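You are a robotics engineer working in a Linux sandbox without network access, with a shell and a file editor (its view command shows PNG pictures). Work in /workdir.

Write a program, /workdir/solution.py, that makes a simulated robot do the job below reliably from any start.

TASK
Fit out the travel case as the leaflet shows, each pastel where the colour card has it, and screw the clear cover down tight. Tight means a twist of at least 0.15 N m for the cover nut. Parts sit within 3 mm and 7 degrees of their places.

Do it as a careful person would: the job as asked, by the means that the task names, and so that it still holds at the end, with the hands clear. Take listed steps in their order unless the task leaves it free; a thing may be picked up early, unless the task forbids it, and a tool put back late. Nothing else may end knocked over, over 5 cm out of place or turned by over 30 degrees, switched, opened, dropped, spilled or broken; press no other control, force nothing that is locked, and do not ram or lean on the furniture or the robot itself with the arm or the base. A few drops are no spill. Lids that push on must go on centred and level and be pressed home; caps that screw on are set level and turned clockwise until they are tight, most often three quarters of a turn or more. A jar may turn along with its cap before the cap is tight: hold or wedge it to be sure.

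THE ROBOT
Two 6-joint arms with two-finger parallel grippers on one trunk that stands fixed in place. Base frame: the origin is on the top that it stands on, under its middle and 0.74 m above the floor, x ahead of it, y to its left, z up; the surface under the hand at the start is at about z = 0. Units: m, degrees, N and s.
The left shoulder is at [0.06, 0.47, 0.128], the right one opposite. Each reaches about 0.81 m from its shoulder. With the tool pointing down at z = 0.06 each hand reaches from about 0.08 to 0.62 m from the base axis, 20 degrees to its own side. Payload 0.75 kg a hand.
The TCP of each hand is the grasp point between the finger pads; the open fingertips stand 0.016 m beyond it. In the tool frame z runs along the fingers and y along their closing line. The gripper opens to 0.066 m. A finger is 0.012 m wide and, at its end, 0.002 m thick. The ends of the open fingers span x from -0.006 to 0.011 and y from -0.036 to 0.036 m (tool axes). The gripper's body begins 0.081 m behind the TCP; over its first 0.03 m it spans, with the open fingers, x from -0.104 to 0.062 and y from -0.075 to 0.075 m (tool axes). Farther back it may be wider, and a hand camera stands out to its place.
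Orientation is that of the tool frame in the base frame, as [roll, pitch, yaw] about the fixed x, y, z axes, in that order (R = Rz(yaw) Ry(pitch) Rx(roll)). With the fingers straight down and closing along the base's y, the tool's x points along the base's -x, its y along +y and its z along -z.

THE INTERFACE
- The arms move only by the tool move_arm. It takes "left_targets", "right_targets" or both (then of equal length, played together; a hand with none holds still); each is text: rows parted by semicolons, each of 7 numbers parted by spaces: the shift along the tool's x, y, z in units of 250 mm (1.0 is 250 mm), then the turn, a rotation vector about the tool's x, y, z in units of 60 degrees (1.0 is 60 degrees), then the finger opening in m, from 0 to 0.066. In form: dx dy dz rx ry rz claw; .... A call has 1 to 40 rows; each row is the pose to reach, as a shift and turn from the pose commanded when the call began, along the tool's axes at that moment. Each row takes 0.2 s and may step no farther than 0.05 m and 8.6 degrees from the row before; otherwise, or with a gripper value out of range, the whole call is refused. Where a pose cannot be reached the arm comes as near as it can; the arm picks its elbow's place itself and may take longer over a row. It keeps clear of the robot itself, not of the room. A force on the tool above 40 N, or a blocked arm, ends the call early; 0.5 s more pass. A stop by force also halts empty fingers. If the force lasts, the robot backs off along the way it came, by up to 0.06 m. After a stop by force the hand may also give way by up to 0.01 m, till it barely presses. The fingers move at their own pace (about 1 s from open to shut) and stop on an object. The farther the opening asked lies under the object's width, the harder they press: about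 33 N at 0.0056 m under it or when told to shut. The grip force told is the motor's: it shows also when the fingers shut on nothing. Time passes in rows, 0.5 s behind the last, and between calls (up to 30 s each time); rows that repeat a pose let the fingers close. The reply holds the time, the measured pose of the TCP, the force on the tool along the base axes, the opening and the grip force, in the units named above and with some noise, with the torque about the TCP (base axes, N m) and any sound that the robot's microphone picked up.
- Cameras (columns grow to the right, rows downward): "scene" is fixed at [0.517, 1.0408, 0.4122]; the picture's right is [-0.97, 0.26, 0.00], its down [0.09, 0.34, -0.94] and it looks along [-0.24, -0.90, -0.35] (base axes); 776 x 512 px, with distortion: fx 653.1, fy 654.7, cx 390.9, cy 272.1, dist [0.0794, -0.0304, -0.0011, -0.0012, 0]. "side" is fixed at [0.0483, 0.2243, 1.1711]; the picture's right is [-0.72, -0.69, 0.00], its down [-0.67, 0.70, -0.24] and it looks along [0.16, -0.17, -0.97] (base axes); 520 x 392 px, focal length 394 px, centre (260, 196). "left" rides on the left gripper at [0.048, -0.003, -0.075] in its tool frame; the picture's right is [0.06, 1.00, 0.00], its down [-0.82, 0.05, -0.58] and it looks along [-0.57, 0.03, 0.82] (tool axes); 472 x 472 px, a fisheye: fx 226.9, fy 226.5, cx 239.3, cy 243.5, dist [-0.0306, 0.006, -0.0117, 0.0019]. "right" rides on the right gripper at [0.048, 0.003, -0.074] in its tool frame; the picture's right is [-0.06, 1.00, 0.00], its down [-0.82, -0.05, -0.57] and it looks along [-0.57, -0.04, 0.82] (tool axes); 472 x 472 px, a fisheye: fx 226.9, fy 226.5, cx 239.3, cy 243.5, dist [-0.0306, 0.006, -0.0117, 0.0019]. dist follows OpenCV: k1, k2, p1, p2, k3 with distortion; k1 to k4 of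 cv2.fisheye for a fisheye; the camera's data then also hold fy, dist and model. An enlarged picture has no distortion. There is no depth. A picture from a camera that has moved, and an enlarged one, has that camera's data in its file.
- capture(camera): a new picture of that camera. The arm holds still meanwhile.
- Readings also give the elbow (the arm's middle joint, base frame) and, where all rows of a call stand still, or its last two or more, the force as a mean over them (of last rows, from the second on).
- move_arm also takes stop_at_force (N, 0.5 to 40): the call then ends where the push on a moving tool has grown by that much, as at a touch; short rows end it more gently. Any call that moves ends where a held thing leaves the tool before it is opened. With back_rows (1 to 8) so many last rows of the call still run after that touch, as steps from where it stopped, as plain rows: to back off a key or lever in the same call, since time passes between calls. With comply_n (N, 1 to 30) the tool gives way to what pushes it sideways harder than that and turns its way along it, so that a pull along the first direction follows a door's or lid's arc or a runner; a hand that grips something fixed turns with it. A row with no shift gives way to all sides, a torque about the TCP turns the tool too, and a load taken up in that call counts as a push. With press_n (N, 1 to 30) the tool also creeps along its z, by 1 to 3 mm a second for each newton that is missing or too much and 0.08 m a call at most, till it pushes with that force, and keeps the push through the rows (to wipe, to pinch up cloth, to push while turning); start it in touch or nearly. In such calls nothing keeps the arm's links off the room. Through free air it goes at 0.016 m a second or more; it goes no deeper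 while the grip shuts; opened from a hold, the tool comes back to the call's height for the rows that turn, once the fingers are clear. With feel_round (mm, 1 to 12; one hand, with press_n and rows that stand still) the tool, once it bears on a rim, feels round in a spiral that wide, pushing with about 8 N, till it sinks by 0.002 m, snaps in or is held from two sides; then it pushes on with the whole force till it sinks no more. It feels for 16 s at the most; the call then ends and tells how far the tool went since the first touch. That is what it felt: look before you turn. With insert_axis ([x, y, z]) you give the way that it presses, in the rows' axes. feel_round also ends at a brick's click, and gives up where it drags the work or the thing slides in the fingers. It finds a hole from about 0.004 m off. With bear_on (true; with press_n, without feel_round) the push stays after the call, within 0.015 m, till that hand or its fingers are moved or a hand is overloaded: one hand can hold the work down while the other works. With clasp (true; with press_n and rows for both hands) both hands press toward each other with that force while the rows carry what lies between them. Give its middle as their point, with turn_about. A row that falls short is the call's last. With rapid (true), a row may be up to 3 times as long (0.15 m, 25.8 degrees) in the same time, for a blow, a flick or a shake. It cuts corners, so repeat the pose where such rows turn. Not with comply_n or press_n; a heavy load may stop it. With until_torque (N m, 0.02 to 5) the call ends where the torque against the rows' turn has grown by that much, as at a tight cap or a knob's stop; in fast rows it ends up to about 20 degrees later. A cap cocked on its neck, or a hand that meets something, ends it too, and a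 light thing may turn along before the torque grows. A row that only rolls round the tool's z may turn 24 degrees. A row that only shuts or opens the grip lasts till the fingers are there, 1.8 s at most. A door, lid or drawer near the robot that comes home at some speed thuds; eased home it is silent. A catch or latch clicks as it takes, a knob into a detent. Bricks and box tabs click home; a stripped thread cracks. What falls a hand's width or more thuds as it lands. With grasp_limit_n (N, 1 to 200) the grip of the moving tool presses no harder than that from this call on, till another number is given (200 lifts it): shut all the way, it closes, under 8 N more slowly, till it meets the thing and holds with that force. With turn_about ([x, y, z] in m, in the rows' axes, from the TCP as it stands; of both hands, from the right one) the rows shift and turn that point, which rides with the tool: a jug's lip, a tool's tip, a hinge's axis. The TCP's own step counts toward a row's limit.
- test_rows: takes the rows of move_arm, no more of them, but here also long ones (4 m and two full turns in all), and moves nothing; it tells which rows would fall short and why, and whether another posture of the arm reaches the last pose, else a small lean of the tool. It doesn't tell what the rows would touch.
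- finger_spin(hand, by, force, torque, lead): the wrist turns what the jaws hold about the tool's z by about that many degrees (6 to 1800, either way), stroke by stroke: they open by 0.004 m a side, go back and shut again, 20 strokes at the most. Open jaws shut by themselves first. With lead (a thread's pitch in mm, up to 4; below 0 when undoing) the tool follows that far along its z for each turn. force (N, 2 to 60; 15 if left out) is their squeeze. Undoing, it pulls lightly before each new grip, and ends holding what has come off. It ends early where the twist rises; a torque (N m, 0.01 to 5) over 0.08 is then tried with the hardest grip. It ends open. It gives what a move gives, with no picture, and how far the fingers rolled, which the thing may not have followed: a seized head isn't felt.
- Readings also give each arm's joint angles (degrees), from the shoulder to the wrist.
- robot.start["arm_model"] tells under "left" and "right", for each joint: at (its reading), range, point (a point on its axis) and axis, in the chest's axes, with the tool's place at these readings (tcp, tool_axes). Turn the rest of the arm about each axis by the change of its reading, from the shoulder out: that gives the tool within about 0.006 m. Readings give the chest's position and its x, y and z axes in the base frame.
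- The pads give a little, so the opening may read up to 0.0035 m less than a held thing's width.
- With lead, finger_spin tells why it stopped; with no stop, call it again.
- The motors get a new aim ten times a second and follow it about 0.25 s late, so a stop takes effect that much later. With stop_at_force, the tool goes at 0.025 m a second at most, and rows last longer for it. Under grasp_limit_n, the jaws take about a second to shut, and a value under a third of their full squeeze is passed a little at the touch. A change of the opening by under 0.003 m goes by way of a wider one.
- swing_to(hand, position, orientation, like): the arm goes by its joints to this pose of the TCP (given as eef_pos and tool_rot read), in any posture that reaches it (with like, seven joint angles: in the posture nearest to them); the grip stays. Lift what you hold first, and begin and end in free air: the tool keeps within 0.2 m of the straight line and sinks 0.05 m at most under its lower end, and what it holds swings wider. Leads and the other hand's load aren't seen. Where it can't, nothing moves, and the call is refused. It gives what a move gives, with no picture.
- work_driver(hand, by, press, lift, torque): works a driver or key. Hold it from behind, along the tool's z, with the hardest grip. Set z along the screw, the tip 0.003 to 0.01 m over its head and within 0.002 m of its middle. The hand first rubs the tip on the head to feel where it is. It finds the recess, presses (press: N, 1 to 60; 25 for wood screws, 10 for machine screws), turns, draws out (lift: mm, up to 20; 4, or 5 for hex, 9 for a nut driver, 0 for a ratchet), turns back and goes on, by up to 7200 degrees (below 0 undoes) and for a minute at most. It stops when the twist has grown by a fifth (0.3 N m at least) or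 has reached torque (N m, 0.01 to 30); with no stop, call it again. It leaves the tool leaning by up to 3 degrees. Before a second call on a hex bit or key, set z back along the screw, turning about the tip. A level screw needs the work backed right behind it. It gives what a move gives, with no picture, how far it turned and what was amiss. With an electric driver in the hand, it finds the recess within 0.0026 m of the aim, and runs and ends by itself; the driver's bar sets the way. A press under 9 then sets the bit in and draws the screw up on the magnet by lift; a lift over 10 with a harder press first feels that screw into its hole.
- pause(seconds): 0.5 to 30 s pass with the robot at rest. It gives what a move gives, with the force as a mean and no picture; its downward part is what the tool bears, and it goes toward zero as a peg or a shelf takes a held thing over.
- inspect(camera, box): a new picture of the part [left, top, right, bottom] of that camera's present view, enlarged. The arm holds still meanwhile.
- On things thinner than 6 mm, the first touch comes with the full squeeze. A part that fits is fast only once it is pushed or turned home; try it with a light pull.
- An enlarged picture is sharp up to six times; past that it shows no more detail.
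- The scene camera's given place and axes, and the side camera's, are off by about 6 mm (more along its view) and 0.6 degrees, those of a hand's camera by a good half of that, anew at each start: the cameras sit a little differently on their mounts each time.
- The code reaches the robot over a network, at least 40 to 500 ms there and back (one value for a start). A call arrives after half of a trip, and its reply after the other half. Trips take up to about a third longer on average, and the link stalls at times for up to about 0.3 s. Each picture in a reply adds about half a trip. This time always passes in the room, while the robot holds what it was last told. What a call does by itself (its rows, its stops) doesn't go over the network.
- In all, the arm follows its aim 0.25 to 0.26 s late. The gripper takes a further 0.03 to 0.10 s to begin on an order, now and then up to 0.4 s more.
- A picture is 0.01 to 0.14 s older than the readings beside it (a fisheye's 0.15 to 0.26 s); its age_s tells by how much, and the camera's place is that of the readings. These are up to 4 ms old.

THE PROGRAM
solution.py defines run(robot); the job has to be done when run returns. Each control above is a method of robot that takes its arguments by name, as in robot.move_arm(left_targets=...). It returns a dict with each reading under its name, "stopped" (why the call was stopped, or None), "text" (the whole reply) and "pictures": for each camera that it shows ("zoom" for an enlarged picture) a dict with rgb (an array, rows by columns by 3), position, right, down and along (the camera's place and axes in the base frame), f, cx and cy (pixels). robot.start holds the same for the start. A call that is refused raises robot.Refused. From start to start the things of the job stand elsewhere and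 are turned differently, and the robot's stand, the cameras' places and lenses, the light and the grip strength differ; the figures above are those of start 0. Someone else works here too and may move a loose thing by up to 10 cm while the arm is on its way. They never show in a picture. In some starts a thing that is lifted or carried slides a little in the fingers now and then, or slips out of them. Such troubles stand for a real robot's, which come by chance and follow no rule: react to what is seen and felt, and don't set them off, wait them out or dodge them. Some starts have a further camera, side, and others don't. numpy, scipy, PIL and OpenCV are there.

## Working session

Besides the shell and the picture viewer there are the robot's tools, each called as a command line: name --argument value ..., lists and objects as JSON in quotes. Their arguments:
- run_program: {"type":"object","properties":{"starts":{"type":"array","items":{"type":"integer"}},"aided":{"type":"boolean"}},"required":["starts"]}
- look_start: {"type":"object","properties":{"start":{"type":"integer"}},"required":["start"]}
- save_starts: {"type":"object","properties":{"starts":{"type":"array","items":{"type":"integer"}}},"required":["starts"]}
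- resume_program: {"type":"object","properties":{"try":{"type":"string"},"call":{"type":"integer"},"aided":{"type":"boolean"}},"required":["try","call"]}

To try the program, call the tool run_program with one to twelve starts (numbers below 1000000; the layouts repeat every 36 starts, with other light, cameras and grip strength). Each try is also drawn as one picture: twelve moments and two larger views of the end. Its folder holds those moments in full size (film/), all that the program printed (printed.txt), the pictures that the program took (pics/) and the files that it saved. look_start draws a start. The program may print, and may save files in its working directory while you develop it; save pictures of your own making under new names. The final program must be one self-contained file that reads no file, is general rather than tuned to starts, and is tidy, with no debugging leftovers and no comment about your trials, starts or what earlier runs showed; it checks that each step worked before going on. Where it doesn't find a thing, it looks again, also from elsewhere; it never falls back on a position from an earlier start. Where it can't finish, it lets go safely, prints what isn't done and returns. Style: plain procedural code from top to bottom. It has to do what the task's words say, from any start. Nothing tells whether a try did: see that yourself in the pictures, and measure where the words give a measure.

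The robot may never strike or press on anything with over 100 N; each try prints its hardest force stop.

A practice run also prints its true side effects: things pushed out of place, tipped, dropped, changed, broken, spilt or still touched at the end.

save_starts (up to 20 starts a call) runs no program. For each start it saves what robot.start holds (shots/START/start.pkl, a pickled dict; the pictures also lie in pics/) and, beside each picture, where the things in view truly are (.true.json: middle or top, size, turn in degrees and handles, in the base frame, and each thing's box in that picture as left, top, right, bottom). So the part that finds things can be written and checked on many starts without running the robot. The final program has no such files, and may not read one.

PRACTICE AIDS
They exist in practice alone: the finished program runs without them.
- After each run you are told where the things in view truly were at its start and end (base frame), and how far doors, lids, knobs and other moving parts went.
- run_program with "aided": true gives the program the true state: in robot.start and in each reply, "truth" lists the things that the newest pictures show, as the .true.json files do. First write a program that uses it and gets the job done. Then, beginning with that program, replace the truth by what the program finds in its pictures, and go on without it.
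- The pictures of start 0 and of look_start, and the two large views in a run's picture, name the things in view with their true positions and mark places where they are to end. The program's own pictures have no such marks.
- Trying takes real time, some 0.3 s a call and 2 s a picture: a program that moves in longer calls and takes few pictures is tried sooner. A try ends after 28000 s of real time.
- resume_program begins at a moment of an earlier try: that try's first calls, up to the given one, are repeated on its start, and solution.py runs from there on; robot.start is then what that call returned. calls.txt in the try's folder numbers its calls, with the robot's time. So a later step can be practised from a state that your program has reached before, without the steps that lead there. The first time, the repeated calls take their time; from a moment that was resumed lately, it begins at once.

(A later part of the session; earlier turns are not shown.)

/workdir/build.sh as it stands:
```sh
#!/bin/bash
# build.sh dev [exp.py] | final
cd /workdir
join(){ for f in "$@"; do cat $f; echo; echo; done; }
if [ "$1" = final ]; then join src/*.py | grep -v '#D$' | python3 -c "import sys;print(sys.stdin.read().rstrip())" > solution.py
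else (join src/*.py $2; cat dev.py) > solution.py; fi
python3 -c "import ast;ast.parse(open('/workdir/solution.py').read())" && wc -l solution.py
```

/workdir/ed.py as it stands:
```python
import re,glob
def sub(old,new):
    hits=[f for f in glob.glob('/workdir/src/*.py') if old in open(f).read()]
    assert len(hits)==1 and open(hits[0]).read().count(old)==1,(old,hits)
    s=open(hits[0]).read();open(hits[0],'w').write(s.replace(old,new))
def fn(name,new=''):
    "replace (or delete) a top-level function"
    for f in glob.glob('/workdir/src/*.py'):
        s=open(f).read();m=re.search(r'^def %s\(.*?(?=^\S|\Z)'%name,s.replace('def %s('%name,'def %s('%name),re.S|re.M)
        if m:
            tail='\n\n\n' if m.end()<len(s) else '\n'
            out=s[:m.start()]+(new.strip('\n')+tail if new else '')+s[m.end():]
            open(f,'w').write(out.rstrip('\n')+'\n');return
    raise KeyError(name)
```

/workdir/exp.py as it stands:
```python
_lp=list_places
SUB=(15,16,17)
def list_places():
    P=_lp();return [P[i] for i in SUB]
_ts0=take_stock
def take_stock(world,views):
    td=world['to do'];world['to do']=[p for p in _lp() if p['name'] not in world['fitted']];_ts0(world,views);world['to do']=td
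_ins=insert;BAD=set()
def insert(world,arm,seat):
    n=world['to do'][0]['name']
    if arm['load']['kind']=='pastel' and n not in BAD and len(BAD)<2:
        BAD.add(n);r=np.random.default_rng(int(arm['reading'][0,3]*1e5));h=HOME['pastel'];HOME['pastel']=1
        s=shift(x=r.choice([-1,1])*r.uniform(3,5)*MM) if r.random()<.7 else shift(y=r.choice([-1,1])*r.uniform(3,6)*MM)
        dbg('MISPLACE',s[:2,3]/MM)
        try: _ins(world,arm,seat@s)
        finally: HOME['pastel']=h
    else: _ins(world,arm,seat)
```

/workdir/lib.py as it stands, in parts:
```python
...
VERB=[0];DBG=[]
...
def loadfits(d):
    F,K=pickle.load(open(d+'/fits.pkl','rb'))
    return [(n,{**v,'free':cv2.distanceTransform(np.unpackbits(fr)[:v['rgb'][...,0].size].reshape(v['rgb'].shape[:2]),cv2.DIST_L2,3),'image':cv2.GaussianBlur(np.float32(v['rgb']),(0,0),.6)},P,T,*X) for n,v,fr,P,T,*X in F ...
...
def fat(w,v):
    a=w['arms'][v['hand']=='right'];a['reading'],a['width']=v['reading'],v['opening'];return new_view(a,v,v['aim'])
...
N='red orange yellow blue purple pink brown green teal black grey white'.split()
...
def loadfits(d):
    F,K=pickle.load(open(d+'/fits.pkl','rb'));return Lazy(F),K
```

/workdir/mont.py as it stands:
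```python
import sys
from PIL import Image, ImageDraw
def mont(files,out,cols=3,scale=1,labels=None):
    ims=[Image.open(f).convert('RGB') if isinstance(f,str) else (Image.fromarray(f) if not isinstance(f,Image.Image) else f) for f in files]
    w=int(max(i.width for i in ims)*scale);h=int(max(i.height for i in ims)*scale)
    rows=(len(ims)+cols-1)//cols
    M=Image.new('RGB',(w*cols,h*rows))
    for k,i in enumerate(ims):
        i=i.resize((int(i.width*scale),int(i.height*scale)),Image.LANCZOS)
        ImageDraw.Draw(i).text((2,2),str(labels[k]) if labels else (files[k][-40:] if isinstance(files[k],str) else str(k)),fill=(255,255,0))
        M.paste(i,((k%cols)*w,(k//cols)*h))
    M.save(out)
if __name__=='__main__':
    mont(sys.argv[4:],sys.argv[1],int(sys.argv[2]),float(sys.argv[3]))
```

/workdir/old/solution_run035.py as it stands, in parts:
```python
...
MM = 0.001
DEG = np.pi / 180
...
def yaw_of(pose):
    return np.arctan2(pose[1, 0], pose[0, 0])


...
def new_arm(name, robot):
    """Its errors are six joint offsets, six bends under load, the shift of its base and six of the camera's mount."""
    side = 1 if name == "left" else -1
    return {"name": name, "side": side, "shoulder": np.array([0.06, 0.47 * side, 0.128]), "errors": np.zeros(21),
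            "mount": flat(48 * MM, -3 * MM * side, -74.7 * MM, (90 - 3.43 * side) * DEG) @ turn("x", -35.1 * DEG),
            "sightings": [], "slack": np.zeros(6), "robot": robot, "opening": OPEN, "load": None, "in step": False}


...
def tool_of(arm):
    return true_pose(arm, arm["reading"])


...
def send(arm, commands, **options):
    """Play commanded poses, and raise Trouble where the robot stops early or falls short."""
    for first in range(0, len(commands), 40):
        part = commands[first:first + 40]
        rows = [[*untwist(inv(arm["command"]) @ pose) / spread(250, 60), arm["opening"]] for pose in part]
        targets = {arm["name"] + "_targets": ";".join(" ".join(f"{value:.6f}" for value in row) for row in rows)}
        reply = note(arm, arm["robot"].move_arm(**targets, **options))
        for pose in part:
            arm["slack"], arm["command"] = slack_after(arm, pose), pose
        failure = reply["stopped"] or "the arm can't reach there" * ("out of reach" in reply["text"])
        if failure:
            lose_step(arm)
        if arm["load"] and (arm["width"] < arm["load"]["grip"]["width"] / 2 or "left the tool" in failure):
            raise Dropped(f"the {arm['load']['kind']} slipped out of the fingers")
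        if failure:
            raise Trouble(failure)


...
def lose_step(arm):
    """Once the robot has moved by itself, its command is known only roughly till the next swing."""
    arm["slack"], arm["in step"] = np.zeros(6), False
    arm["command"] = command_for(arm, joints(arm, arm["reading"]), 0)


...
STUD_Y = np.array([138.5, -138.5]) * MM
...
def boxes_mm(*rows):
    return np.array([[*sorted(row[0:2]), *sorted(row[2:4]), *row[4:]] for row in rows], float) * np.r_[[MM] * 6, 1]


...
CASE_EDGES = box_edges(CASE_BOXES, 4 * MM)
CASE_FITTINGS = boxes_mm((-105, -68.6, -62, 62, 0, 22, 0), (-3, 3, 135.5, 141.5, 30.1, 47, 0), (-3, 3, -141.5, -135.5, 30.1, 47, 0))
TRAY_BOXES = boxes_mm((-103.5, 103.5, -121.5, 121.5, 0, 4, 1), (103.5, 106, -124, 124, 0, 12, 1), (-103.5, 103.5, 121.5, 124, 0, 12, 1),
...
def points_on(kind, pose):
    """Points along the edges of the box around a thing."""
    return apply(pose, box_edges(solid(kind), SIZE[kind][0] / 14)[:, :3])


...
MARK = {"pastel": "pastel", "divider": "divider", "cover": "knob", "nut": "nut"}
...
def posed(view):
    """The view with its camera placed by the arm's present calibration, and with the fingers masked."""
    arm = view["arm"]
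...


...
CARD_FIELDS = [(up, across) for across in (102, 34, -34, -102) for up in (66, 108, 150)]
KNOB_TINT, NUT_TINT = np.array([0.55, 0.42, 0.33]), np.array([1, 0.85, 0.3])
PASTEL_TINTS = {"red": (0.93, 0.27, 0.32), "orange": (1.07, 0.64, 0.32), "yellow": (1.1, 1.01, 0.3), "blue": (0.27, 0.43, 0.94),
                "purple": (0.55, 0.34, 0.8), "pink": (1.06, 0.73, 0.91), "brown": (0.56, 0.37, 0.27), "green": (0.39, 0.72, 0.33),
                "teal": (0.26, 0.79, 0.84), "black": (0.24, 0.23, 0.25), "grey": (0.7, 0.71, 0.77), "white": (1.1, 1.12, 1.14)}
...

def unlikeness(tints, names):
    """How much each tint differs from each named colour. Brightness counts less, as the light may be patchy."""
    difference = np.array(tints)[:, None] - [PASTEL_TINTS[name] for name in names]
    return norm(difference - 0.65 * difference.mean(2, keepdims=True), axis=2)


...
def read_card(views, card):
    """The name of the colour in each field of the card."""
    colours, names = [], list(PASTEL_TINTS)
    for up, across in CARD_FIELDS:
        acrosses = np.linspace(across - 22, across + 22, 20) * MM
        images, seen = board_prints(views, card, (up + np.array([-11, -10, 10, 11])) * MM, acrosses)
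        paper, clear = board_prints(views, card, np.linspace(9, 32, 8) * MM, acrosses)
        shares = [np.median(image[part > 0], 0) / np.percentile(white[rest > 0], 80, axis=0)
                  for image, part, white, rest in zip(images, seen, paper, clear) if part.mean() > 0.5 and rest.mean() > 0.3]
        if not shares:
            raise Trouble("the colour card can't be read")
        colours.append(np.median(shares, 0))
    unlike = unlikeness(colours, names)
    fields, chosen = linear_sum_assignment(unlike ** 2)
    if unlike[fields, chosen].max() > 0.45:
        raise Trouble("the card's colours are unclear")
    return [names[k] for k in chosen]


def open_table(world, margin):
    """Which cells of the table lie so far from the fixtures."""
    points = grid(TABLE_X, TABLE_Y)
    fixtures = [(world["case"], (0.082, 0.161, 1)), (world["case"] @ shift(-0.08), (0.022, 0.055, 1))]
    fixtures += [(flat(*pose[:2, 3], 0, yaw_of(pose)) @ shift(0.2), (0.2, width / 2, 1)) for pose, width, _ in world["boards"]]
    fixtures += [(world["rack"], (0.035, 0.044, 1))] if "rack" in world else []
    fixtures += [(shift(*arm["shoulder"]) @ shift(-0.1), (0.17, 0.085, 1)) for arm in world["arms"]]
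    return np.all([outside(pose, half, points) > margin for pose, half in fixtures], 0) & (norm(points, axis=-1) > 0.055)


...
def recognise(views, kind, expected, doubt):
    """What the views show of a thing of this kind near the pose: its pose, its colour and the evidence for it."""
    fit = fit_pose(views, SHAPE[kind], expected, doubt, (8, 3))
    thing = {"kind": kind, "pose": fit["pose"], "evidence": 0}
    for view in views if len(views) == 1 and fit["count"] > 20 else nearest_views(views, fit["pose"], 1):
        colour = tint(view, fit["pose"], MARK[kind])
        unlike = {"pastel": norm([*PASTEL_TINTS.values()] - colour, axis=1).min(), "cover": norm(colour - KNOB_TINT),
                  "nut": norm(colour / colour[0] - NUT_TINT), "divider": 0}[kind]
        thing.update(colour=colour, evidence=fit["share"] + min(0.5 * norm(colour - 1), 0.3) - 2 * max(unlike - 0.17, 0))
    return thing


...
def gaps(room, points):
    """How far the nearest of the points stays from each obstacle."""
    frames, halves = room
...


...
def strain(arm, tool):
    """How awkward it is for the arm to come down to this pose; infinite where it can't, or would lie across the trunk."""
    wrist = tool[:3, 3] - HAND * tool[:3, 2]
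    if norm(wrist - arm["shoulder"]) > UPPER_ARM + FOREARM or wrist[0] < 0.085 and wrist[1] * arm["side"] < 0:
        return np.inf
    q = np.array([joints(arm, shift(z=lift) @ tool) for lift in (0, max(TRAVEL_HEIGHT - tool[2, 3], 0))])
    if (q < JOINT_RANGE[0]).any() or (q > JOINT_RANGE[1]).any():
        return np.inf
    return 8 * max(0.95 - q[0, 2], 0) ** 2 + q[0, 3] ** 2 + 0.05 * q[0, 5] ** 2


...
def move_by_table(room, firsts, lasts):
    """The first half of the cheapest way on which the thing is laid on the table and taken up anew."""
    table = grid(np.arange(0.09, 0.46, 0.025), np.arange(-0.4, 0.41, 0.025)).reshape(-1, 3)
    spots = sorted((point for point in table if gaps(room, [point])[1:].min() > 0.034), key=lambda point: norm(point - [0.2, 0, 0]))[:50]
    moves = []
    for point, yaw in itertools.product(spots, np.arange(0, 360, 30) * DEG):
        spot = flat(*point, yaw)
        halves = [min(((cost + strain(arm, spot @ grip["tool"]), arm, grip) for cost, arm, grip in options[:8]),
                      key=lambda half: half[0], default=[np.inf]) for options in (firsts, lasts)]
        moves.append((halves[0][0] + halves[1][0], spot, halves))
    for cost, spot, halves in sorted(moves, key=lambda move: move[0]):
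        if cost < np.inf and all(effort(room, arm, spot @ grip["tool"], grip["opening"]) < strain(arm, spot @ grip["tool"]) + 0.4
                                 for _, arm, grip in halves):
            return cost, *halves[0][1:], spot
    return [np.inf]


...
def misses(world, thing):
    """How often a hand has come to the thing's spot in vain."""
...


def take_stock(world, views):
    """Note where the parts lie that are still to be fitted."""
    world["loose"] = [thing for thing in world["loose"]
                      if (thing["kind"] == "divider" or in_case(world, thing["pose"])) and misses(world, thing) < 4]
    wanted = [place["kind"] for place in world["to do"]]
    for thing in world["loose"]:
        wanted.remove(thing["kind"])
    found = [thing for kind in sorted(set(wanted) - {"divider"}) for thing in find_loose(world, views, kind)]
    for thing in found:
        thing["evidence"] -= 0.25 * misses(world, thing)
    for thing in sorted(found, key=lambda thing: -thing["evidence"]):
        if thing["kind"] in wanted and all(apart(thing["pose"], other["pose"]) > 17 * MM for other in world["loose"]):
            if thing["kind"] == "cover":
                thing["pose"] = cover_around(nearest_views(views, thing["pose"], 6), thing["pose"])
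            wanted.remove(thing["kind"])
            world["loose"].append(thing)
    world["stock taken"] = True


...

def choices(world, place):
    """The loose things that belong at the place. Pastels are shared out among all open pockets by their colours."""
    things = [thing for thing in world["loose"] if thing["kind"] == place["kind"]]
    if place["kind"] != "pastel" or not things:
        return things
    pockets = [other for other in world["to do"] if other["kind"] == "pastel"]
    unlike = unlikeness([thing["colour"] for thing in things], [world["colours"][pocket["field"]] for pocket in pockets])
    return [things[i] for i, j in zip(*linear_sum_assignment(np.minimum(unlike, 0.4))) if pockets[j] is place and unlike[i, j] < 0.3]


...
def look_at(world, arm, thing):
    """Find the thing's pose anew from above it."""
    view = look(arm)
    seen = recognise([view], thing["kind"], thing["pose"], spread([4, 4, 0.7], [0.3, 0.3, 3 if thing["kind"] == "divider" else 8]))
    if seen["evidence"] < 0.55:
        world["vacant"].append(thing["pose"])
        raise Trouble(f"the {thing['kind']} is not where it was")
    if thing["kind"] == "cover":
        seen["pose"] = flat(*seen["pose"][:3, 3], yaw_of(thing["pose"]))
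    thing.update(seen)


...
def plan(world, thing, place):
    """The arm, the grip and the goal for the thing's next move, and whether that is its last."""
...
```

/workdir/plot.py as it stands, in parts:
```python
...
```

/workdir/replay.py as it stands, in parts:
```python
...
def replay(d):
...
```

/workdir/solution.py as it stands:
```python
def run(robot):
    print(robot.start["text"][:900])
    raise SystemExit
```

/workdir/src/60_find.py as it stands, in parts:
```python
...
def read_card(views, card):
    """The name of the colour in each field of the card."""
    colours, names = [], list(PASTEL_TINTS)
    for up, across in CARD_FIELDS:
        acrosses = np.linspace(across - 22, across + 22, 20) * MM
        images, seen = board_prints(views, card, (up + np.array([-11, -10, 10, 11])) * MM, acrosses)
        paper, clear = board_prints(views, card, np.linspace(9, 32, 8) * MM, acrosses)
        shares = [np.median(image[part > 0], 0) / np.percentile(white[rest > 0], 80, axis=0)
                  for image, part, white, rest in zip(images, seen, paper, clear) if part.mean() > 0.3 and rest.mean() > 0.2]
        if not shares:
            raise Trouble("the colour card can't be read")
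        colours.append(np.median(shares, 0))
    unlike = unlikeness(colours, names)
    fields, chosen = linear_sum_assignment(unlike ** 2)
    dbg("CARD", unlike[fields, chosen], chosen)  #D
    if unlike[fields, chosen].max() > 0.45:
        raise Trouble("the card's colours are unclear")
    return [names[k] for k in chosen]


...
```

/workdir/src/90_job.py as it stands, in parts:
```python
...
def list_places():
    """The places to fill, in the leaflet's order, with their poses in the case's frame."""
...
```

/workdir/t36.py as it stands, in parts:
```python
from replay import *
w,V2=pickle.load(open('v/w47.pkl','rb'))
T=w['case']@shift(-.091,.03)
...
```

```bash
cd /workdir && cp old/solution_run035.py solution.py && cat > e1.py <<'E'
from ed import *
fn('unlikeness','''
def unlikeness(tints, colours):
    """How much each tint differs from each colour. Brightness counts less than hue, as the light may be patchy."""
    tints, colours = np.reshape(tints, (-1, 1, 3)), np.reshape(colours, (1, -1, 3))
    seen, known = (norm(values, axis=2, keepdims=True) for values in (tints, colours))
    return norm(np.dstack([tints / seen - colours / known, 0.4 * np.log(seen / known)]), axis=2)
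''')
sub('''    """The name of the colour in each field of the card."""
    colours, names = [], list(PASTEL_TINTS)''','''    """The pastel's tint that each field of the card stands for."""
    colours, tints = [], list(PASTEL_TINTS.values())''')
sub('unlike = unlikeness(colours, names)','unlike = unlikeness(colours, tints)')
sub('return [names[k] for k in chosen]','return [tints[k] for k in chosen]')
sub('KNOB_TINT, NUT_TINT = np.array([0.55, 0.42, 0.33]), np.array([1, 0.85, 0.3])','KNOB_TINT, NUT_TINT = (0.55, 0.42, 0.33), (1, 0.85, 0.3)')
sub('''{"pastel": norm([*PASTEL_TINTS.values()] - colour, axis=1).min(), "cover": norm(colour - KNOB_TINT),''',
    '''{"pastel": unlikeness(colour, [*PASTEL_TINTS.values()]).min(), "cover": unlikeness(colour, KNOB_TINT).min(),''')
fn('choices','''
def choices(world, place):
    """The loose things that belong at the place."""
    if place["kind"] == "pastel":
        return [thing for thing, pocket in share_out(world, world["loose"]) if pocket is place]
    return [thing for thing in world["loose"] if thing["kind"] == place["kind"]]
''')
sub('''def take_stock(world, views):''','''def share_out(world, things):
    """Pair the pastels among the things with the open pockets by their colours. Those seen clearly count most."""
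    pastels, pockets = ([entry for entry in entries if entry["kind"] == "pastel"] for entries in (things, world["to do"]))
    unlike = unlikeness([pastel["colour"] for pastel in pastels], [world["colours"][pocket["field"]] for pocket in pockets])
    merit = np.minimum([pastel["evidence"] for pastel in pastels], 1)[:, None] * np.maximum(0.35 - unlike, 0)
    return [(pastels[i], pockets[j]) for i, j in zip(*linear_sum_assignment(-merit)) if unlike[i, j] < 0.3]


def take_stock(world, views):''')
sub('''        thing["evidence"] -= 0.25 * misses(world, thing)
    for thing in sorted(found, key=lambda thing: -thing["evidence"]):''','''        thing["evidence"] -= 0.25 * misses(world, thing)
    paired = [id(pastel) for pastel, _ in share_out(world, found)]
    for thing in sorted(found, key=lambda thing: -thing["evidence"] - 0.3 * (id(thing) in paired)):''')
sub('''    thing.update(seen)
''','''    thing.update(seen, colour=(seen["colour"] + thing.get("colour", seen["colour"])) / 2)
''')
# handle
sub('''CASE_FITTINGS = boxes_mm((-105, -68.6, -62, 62, 0, 22, 0), (-3, 3, 135.5, 141.5, 30.1, 47, 0), (-3, 3, -141.5, -135.5, 30.1, 47, 0))''',
'''CASE_FITTINGS = boxes_mm(*[(x, -68.6, -y, y, 0, 23, 0) for x, y in ((-93, 40), (-85, 47), (-78, 54), (-71, 62))],
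                         *[(-3, 3, y - 3, y + 3, 30.1, 47, 0) for y in STUD_Y / MM])''')
sub('(0.022, 0.055, 1))]','(0.008, 0.036, 1))]')
# setbacks
sub('''            "sightings": [], "slack": np.zeros(6), "robot"''','''            "sightings": [], "setbacks": [], "slack": np.zeros(6), "robot"''')
sub('''        if failure:
            lose_step(arm)
''','''        if failure:
            arm["setbacks"].append(tool_of(arm))
            lose_step(arm)
''')
sub('''    """How awkward it is for the arm to come down to this pose; infinite where it can't, or would lie across the trunk."""''',
'''    """How awkward it is for the arm to come down to this pose, the more so where it was stopped before; infinite where
    it can't, or would lie across the trunk."""''')
sub('''    return 8 * max(0.95 - q[0, 2], 0) ** 2 + q[0, 3] ** 2 + 0.05 * q[0, 5] ** 2''',
'''    stops = sum(np.exp(-norm((pose - tool)[:2, 3] / 0.04) ** 2 - norm((pose - tool)[:3, :3] / 0.7) ** 2) for pose in arm["setbacks"])
    return 8 * max(0.95 - q[0, 2], 0) ** 2 + q[0, 3] ** 2 + 0.05 * q[0, 5] ** 2 + 2 * stops''')
sub('''    spots = sorted((point for point in table if gaps(room, [point])[1:].min() > 0.034), key=lambda point: norm(point - [0.2, 0, 0]))[:50]
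''','''    spots = [point for point in table if norm(point) > 0.135 and gaps(room, [point])[1:].min() > 0.034]
    spots = sorted(spots, key=lambda point: norm(point - [0.2, 0, 0]))[:50]
''')
E
python3 e1.py && cat t29.py && cat > t37.py <<'E'
from replay import *
import gc
TT=list(PASTEL_TINTS.values())
def fix(w):
    w['colours']=TT;w.setdefault('vacant',[])
    for a in w['arms']: a.setdefault('setbacks',[])
w,V=pickle.load(open('v/w47.pkl','rb'));fix(w)
for p in w['to do'][:-1]:
    c=points_on(MARK[p['kind']],p['seat']);w['fitted'][p['name']]=np.r_[np.c_[c.min(0)-MM,c.max(0)+MM].ravel(),0][None]
w['to do']=w['to do'][-1:];w['loose']=[];take_stock(w,V);t=w['loose'][0];print((inv(w['case'])@t['pose'])[:3,3]*1e3,t['evidence'])
VERB[0]=1;a,g,goal,last=plan(w,t,w['to do'][0]);print(a['name'],last,yaw_of(t['pose']@g['tool'])/DEG);VERB[0]=0
w,V,view,S=replay('runs/035_start55')
w['to do']=w['to do'][5:]
for s in S[1:]:
    w['loose']=[];take_stock(w,[posed(view(k)) for k in s]);DBG.clear()
    print([(N[p['field']],round(float(t['evidence']),1)) for t,p in sorted(share_out(w,w['loose']),key=lambda x:x[1]['field'])]);t=choices(w,w['to do'][0]);print([(x['pose'][:2,3],x['colour']) for x in t])
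E
python3 t37.py
```

```text
from lib import *
import lib,gc
D=[]
for d in sorted(glob.glob('runs/02[459]_*')+glob.glob('runs/03[234]_*')):
    try: F,K=loadfits(d);w,V=K['stock'][0]
    except Exception as e: continue
    del F,K;gc.collect();DBG.clear()
    V=[fat(w,v) for v in V];B=find_boards(V);e=untwist(inv(w['boards'][0][0])@B[0][0])*U;D.append(abs(e))
    try: ok=read_card(V,B[0][0])==N
    except Trouble as t: ok=t
    if ok is not True or norm(e[:3])>8: print(d,ok,e,flush=True)
print(len(D),np.max(D,0))
[-91.16  55.51   0.32] 1.528989
PLAN nut 2 16.9 1.3
left False 150.09878754012968
[('yellow', 1.5), ('blue', 1.5), ('purple', 1.5), ('pink', 1.1), ('brown', 1.5), ('green', 1.6), ('teal', 1.5), ('black', 1.6), ('grey', 1.4), ('white', 1.3)]
[(array([0.09, 0.12]), array([1.61, 1.51, 0.54], dtype=float32))]
[('yellow', 1.6), ('blue', 1.6), ('purple', 1.4), ('pink', 1.0), ('brown', 1.4), ('green', 1.5), ('teal', 1.5), ('black', 1.4), ('grey', 1.3), ('white', 1.4)]
[(array([0.09, 0.13]), array([1.6 , 1.5 , 0.53], dtype=float32))]
[('yellow', 1.5), ('blue', 1.6), ('purple', 1.4), ('pink', 1.0), ('brown', 1.2), ('green', 1.5), ('teal', 1.4), ('black', 1.4), ('grey', 1.2), ('white', 1.5)]
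[(array([0.09, 0.12]), array([1.51, 1.45, 0.57], dtype=float32))]
[('yellow', 1.4), ('blue', 1.5), ('purple', 1.5), ('pink', 1.1), ('brown', 1.5), ('green', 1.6), ('teal', 1.5), ('black', 1.6), ('grey', 1.4), ('white', 1.3)]
[(array([0.09, 0.12]), array([1.6 , 1.5 , 0.53], dtype=float32))]
[('yellow', 1.6), ('blue', 1.6), ('purple', 1.5), ('pink', 1.1), ('brown', 1.3), ('green', 1.5), ('teal', 1.5), ('black', 1.5), ('grey', 1.3), ('white', 1.5)]
[(array([0.09, 0.12]), array([1.58, 1.48, 0.53], dtype=float32))]
[('yellow', 1.6), ('blue', 1.6), ('purple', 1.4), ('pink', 1.1), ('brown', 1.3), ('green', 1.5), ('teal', 1.5), ('black', 1.4), ('grey', 1.2), ('white', 1.5)]
[(array([0.09, 0.12]), array([1.56, 1.5 , 0.58], dtype=float32))]
[('yellow', 1.5), ('blue', 1.7), ('purple', 1.3), ('pink', 0.9), ('brown', 1.2), ('green', 1.5), ('teal', 1.5), ('black', 1.6), ('grey', 1.0), ('white', 1.4)]
[(array([0.09, 0.12]), array([1.54, 1.46, 0.57], dtype=float32))]
```

```bash
cd /workdir && ls shots | tr '\n' ' '; cat > t38.py <<'E'
from lib import *
import lib,gc,json
TT=list(PASTEL_TINTS.values())
def truth(s):
    for k in (s,s%36,s%36+36):
        f=glob.glob(f'shots/{k}/pics/*.true.json')
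        if f:
            out={}
            for x in f:
                tr=json.load(open(x));out.update({t['name'].split()[0]:t['centre'] for t in (tr if isinstance(tr,list) else tr.get('things',tr)) if 'centre' in t})
            return out
    return {}
card=[]
def dbg(*a):
    if a[0]=='CARD': card.append(a[1].max())
lib.dbg=dbg
ds=sorted(glob.glob('runs/02[459]_*')+glob.glob('runs/03[34]_*'))[int(sys.argv[1])::2]
for d in ds:
    try: F,K=loadfits(d);w,V=K['stock'][0]
    except Exception as e: continue
    del F,K;gc.collect();DBG.clear()
    V=[fat(w,v) for v in V];w.update({'vacant':[],'to do':list_places(),'fitted':{},'loose':[]})
    w['colours']=read_card(V,w['boards'][0][0]);take_stock(w,V);tr=truth(int(d.split('start')[1]))
    P=share_out(w,w['loose']);e=[norm(t['pose'][:2,3]-tr[N[p['field']]][:2]) for t,p in P if N[p['field']] in tr]
    e+=[norm(t['pose'][:2,3]-tr['clear'][:2]) for t in w['loose'] if t['kind']=='cover' and 'clear' in tr]
    print(d[5:],w['colours']==TT,round(card[-1],2),len(P),len(e),round(max(e,default=0)*1e3),'ev',round(float(min(t['evidence'] for t,p in P)),2),'unl',round(max(unlikeness(t['colour'],TT[p['field']])[0,0] for t,p in P),2),[round(float(t['evidence']),1) for t in w['loose'] if t['kind'] in('nut','cover')],flush=True)
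E
export OMP_NUM_THREADS=1; (timeout 560 python3 t38.py 0 > v/o0.txt 2>&1 &  timeout 560 python3 t38.py 1 > v/o1.txt 2>&1; wait); cat v/o0.txt v/o1.txt
```

```text
0 1 10 11 12 13 14 15 16 17 18 19 2 20 21 22 23 24 25 26 27 28 29 3 30 31 32 33 34 35 4 45 47 5 55 56 57 58 59 6 61 65 66 69 7 71 8 9 024_start14 True 0.05 12 13 3 ev 1.27 unl 0.07 [1.7, 1.6, 1.6]
024_start18 True 0.16 12 13 2 ev 0.91 unl 0.13 [1.7, 1.6, 1.5]
024_start24 True 0.1 12 13 11 ev 1.14 unl 0.08 [1.7, 1.6, 1.5]
024_start3 True 0.06 12 13 10 ev 1.27 unl 0.06 [1.8, 1.7, 1.6]
024_start5 True 0.09 12 13 6 ev 1.25 unl 0.07 [1.6, 1.6, 1.4]
025_start15 True 0.09 12 13 9 ev 1.33 unl 0.06 [1.6, 1.6, 1.6]
025_start2 True 0.14 12 13 4 ev 1.01 unl 0.06 [1.6, 1.5, 1.0]
025_start3 True 0.06 12 13 10 ev 1.24 unl 0.06 [1.8, 1.7, 1.7]
025_start32 True 0.06 12 13 8 ev 1.28 unl 0.07 [1.7, 1.7, 1.6]
025_start5 True 0.09 12 13 6 ev 1.26 unl 0.07 [1.6, 1.5, 1.5]
029_start36 True 0.08 12 13 7 ev 1.17 unl 0.06 [1.7, 1.6, 0.5]
029_start38 True 0.05 12 13 5 ev 1.17 unl 0.06 [1.5, 1.5, 1.1]
029_start40 True 0.06 12 13 9 ev 1.06 unl 0.08 [1.7, 1.6, 1.6]
029_start42 True 0.08 12 13 8 ev 1.21 unl 0.11 [1.7, 1.5, 1.5]
029_start44 True 0.05 12 13 2 ev 1.15 unl 0.07 [1.6, 1.6, 1.2]
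029_start48 True 0.05 12 13 3 ev 1.2 unl 0.04 [1.6, 1.6, 1.6]
033_start50 True 0.06 12 13 4 ev 0.85 unl 0.09 [1.5, 1.5, 1.5]
033_start52 True 0.08 12 13 14 ev 1.21 unl 0.06 [1.7, 1.6, 1.5]
033_start54 True 0.08 12 13 2 ev 0.79 unl 0.09 [1.6, 1.6, 1.0]
033_start62 True 0.07 12 13 6 ev 1.08 unl 0.06 [1.7, 1.6, 1.5]
033_start64 True 0.06 12 13 4 ev 1.28 unl 0.06 [1.7, 1.0, 0.9]
033_start68 True 0.07 12 13 8 ev 1.29 unl 0.06 [1.6, 1.6, 1.6]
034_start14 True 0.06 12 13 3 ev 1.17 unl 0.06 [1.6, 1.6, 1.6]
034_start26 True 0.06 12 13 6 ev 1.15 unl 0.19 [1.7, 1.7, 1.6]
034_start34 True 0.08 12 13 4 ev 1.16 unl 0.06 [1.6, 1.6, 1.5]
024_start15 True 0.09 12 13 10 ev 1.34 unl 0.06 [1.6, 1.5, 1.5]
024_start2 True 0.14 12 13 4 ev 0.95 unl 0.06 [1.6, 1.5, 1.0]
024_start27 True 0.09 12 13 6 ev 1.11 unl 0.06 [1.6, 1.6, 1.5]
024_start4 True 0.12 12 13 9 ev 1.07 unl 0.07 [1.8, 1.7, 1.5]
024_start8 True 0.19 12 13 2 ev 0.84 unl 0.1 [1.6, 1.5, 1.2]
025_start18 True 0.16 12 13 3 ev 0.97 unl 0.13 [1.7, 1.6, 1.5]
025_start27 True 0.09 12 13 6 ev 1.12 unl 0.06 [1.6, 1.6, 1.6]
025_start31 True 0.12 12 13 6 ev 1.0 unl 0.09 [1.6, 1.5, 1.4]
025_start4 True 0.11 12 13 9 ev 1.0 unl 0.08 [1.7, 1.7, 1.5]
025_start8 True 0.16 12 13 3 ev 0.78 unl 0.09 [1.5, 1.5, 1.2]
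029_start37 True 0.06 12 13 2 ev 0.71 unl 0.18 [1.7, 1.6, 1.5]
029_start39 True 0.08 12 13 10 ev 1.2 unl 0.06 [1.6, 1.6, 1.6]
029_start41 True 0.06 12 13 5 ev 1.22 unl 0.08 [1.5, 1.5, 1.2]
029_start43 True 0.07 12 13 4 ev 0.82 unl 0.1 [1.6, 1.5, 1.5]
029_start46 True 0.05 12 13 7 ev 1.19 unl 0.07 [1.7, 1.6, 1.6]
029_start49 True 0.08 12 13 9 ev 1.13 unl 0.05 [1.7, 1.6, 1.1]
033_start51 True 0.09 12 13 10 ev 1.2 unl 0.06 [1.6, 1.6, 1.0]
033_start53 True 0.07 12 13 5 ev 1.05 unl 0.06 [1.7, 1.6, 1.1]
033_start60 True 0.08 12 13 11 ev 1.2 unl 0.06 [1.7, 1.7, 1.6]
033_start63 True 0.14 12 13 6 ev 1.07 unl 0.19 [1.7, 1.6, 1.5]
033_start67 True 0.06 12 13 6 ev 1.1 unl 0.07 [1.7, 1.5, 1.3]
033_start70 True 0.07 12 13 4 ev 1.1 unl 0.06 [1.6, 1.4, 1.3]
034_start2 True 0.12 12 13 5 ev 1.02 unl 0.06 [1.5, 1.4, 0.9]
034_start32 True 0.05 12 13 8 ev 1.28 unl 0.06 [1.7, 1.6, 1.6]
034_start4 True 0.1 12 13 9 ev 1.07 unl 0.08 [1.7, 1.6, 1.4]
```

```bash
cd /workdir && python3 - <<'E'
from ed import *
sub('unlike[fields, chosen].max() > 0.45','unlike[fields, chosen].max() > 0.35')
E
./build.sh dev; df -h /workdir | tail -1; du -sh runs
```

```text
1600 solution.py
/dev/vda        252G   21G   61G  26% /
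18G	runs
```

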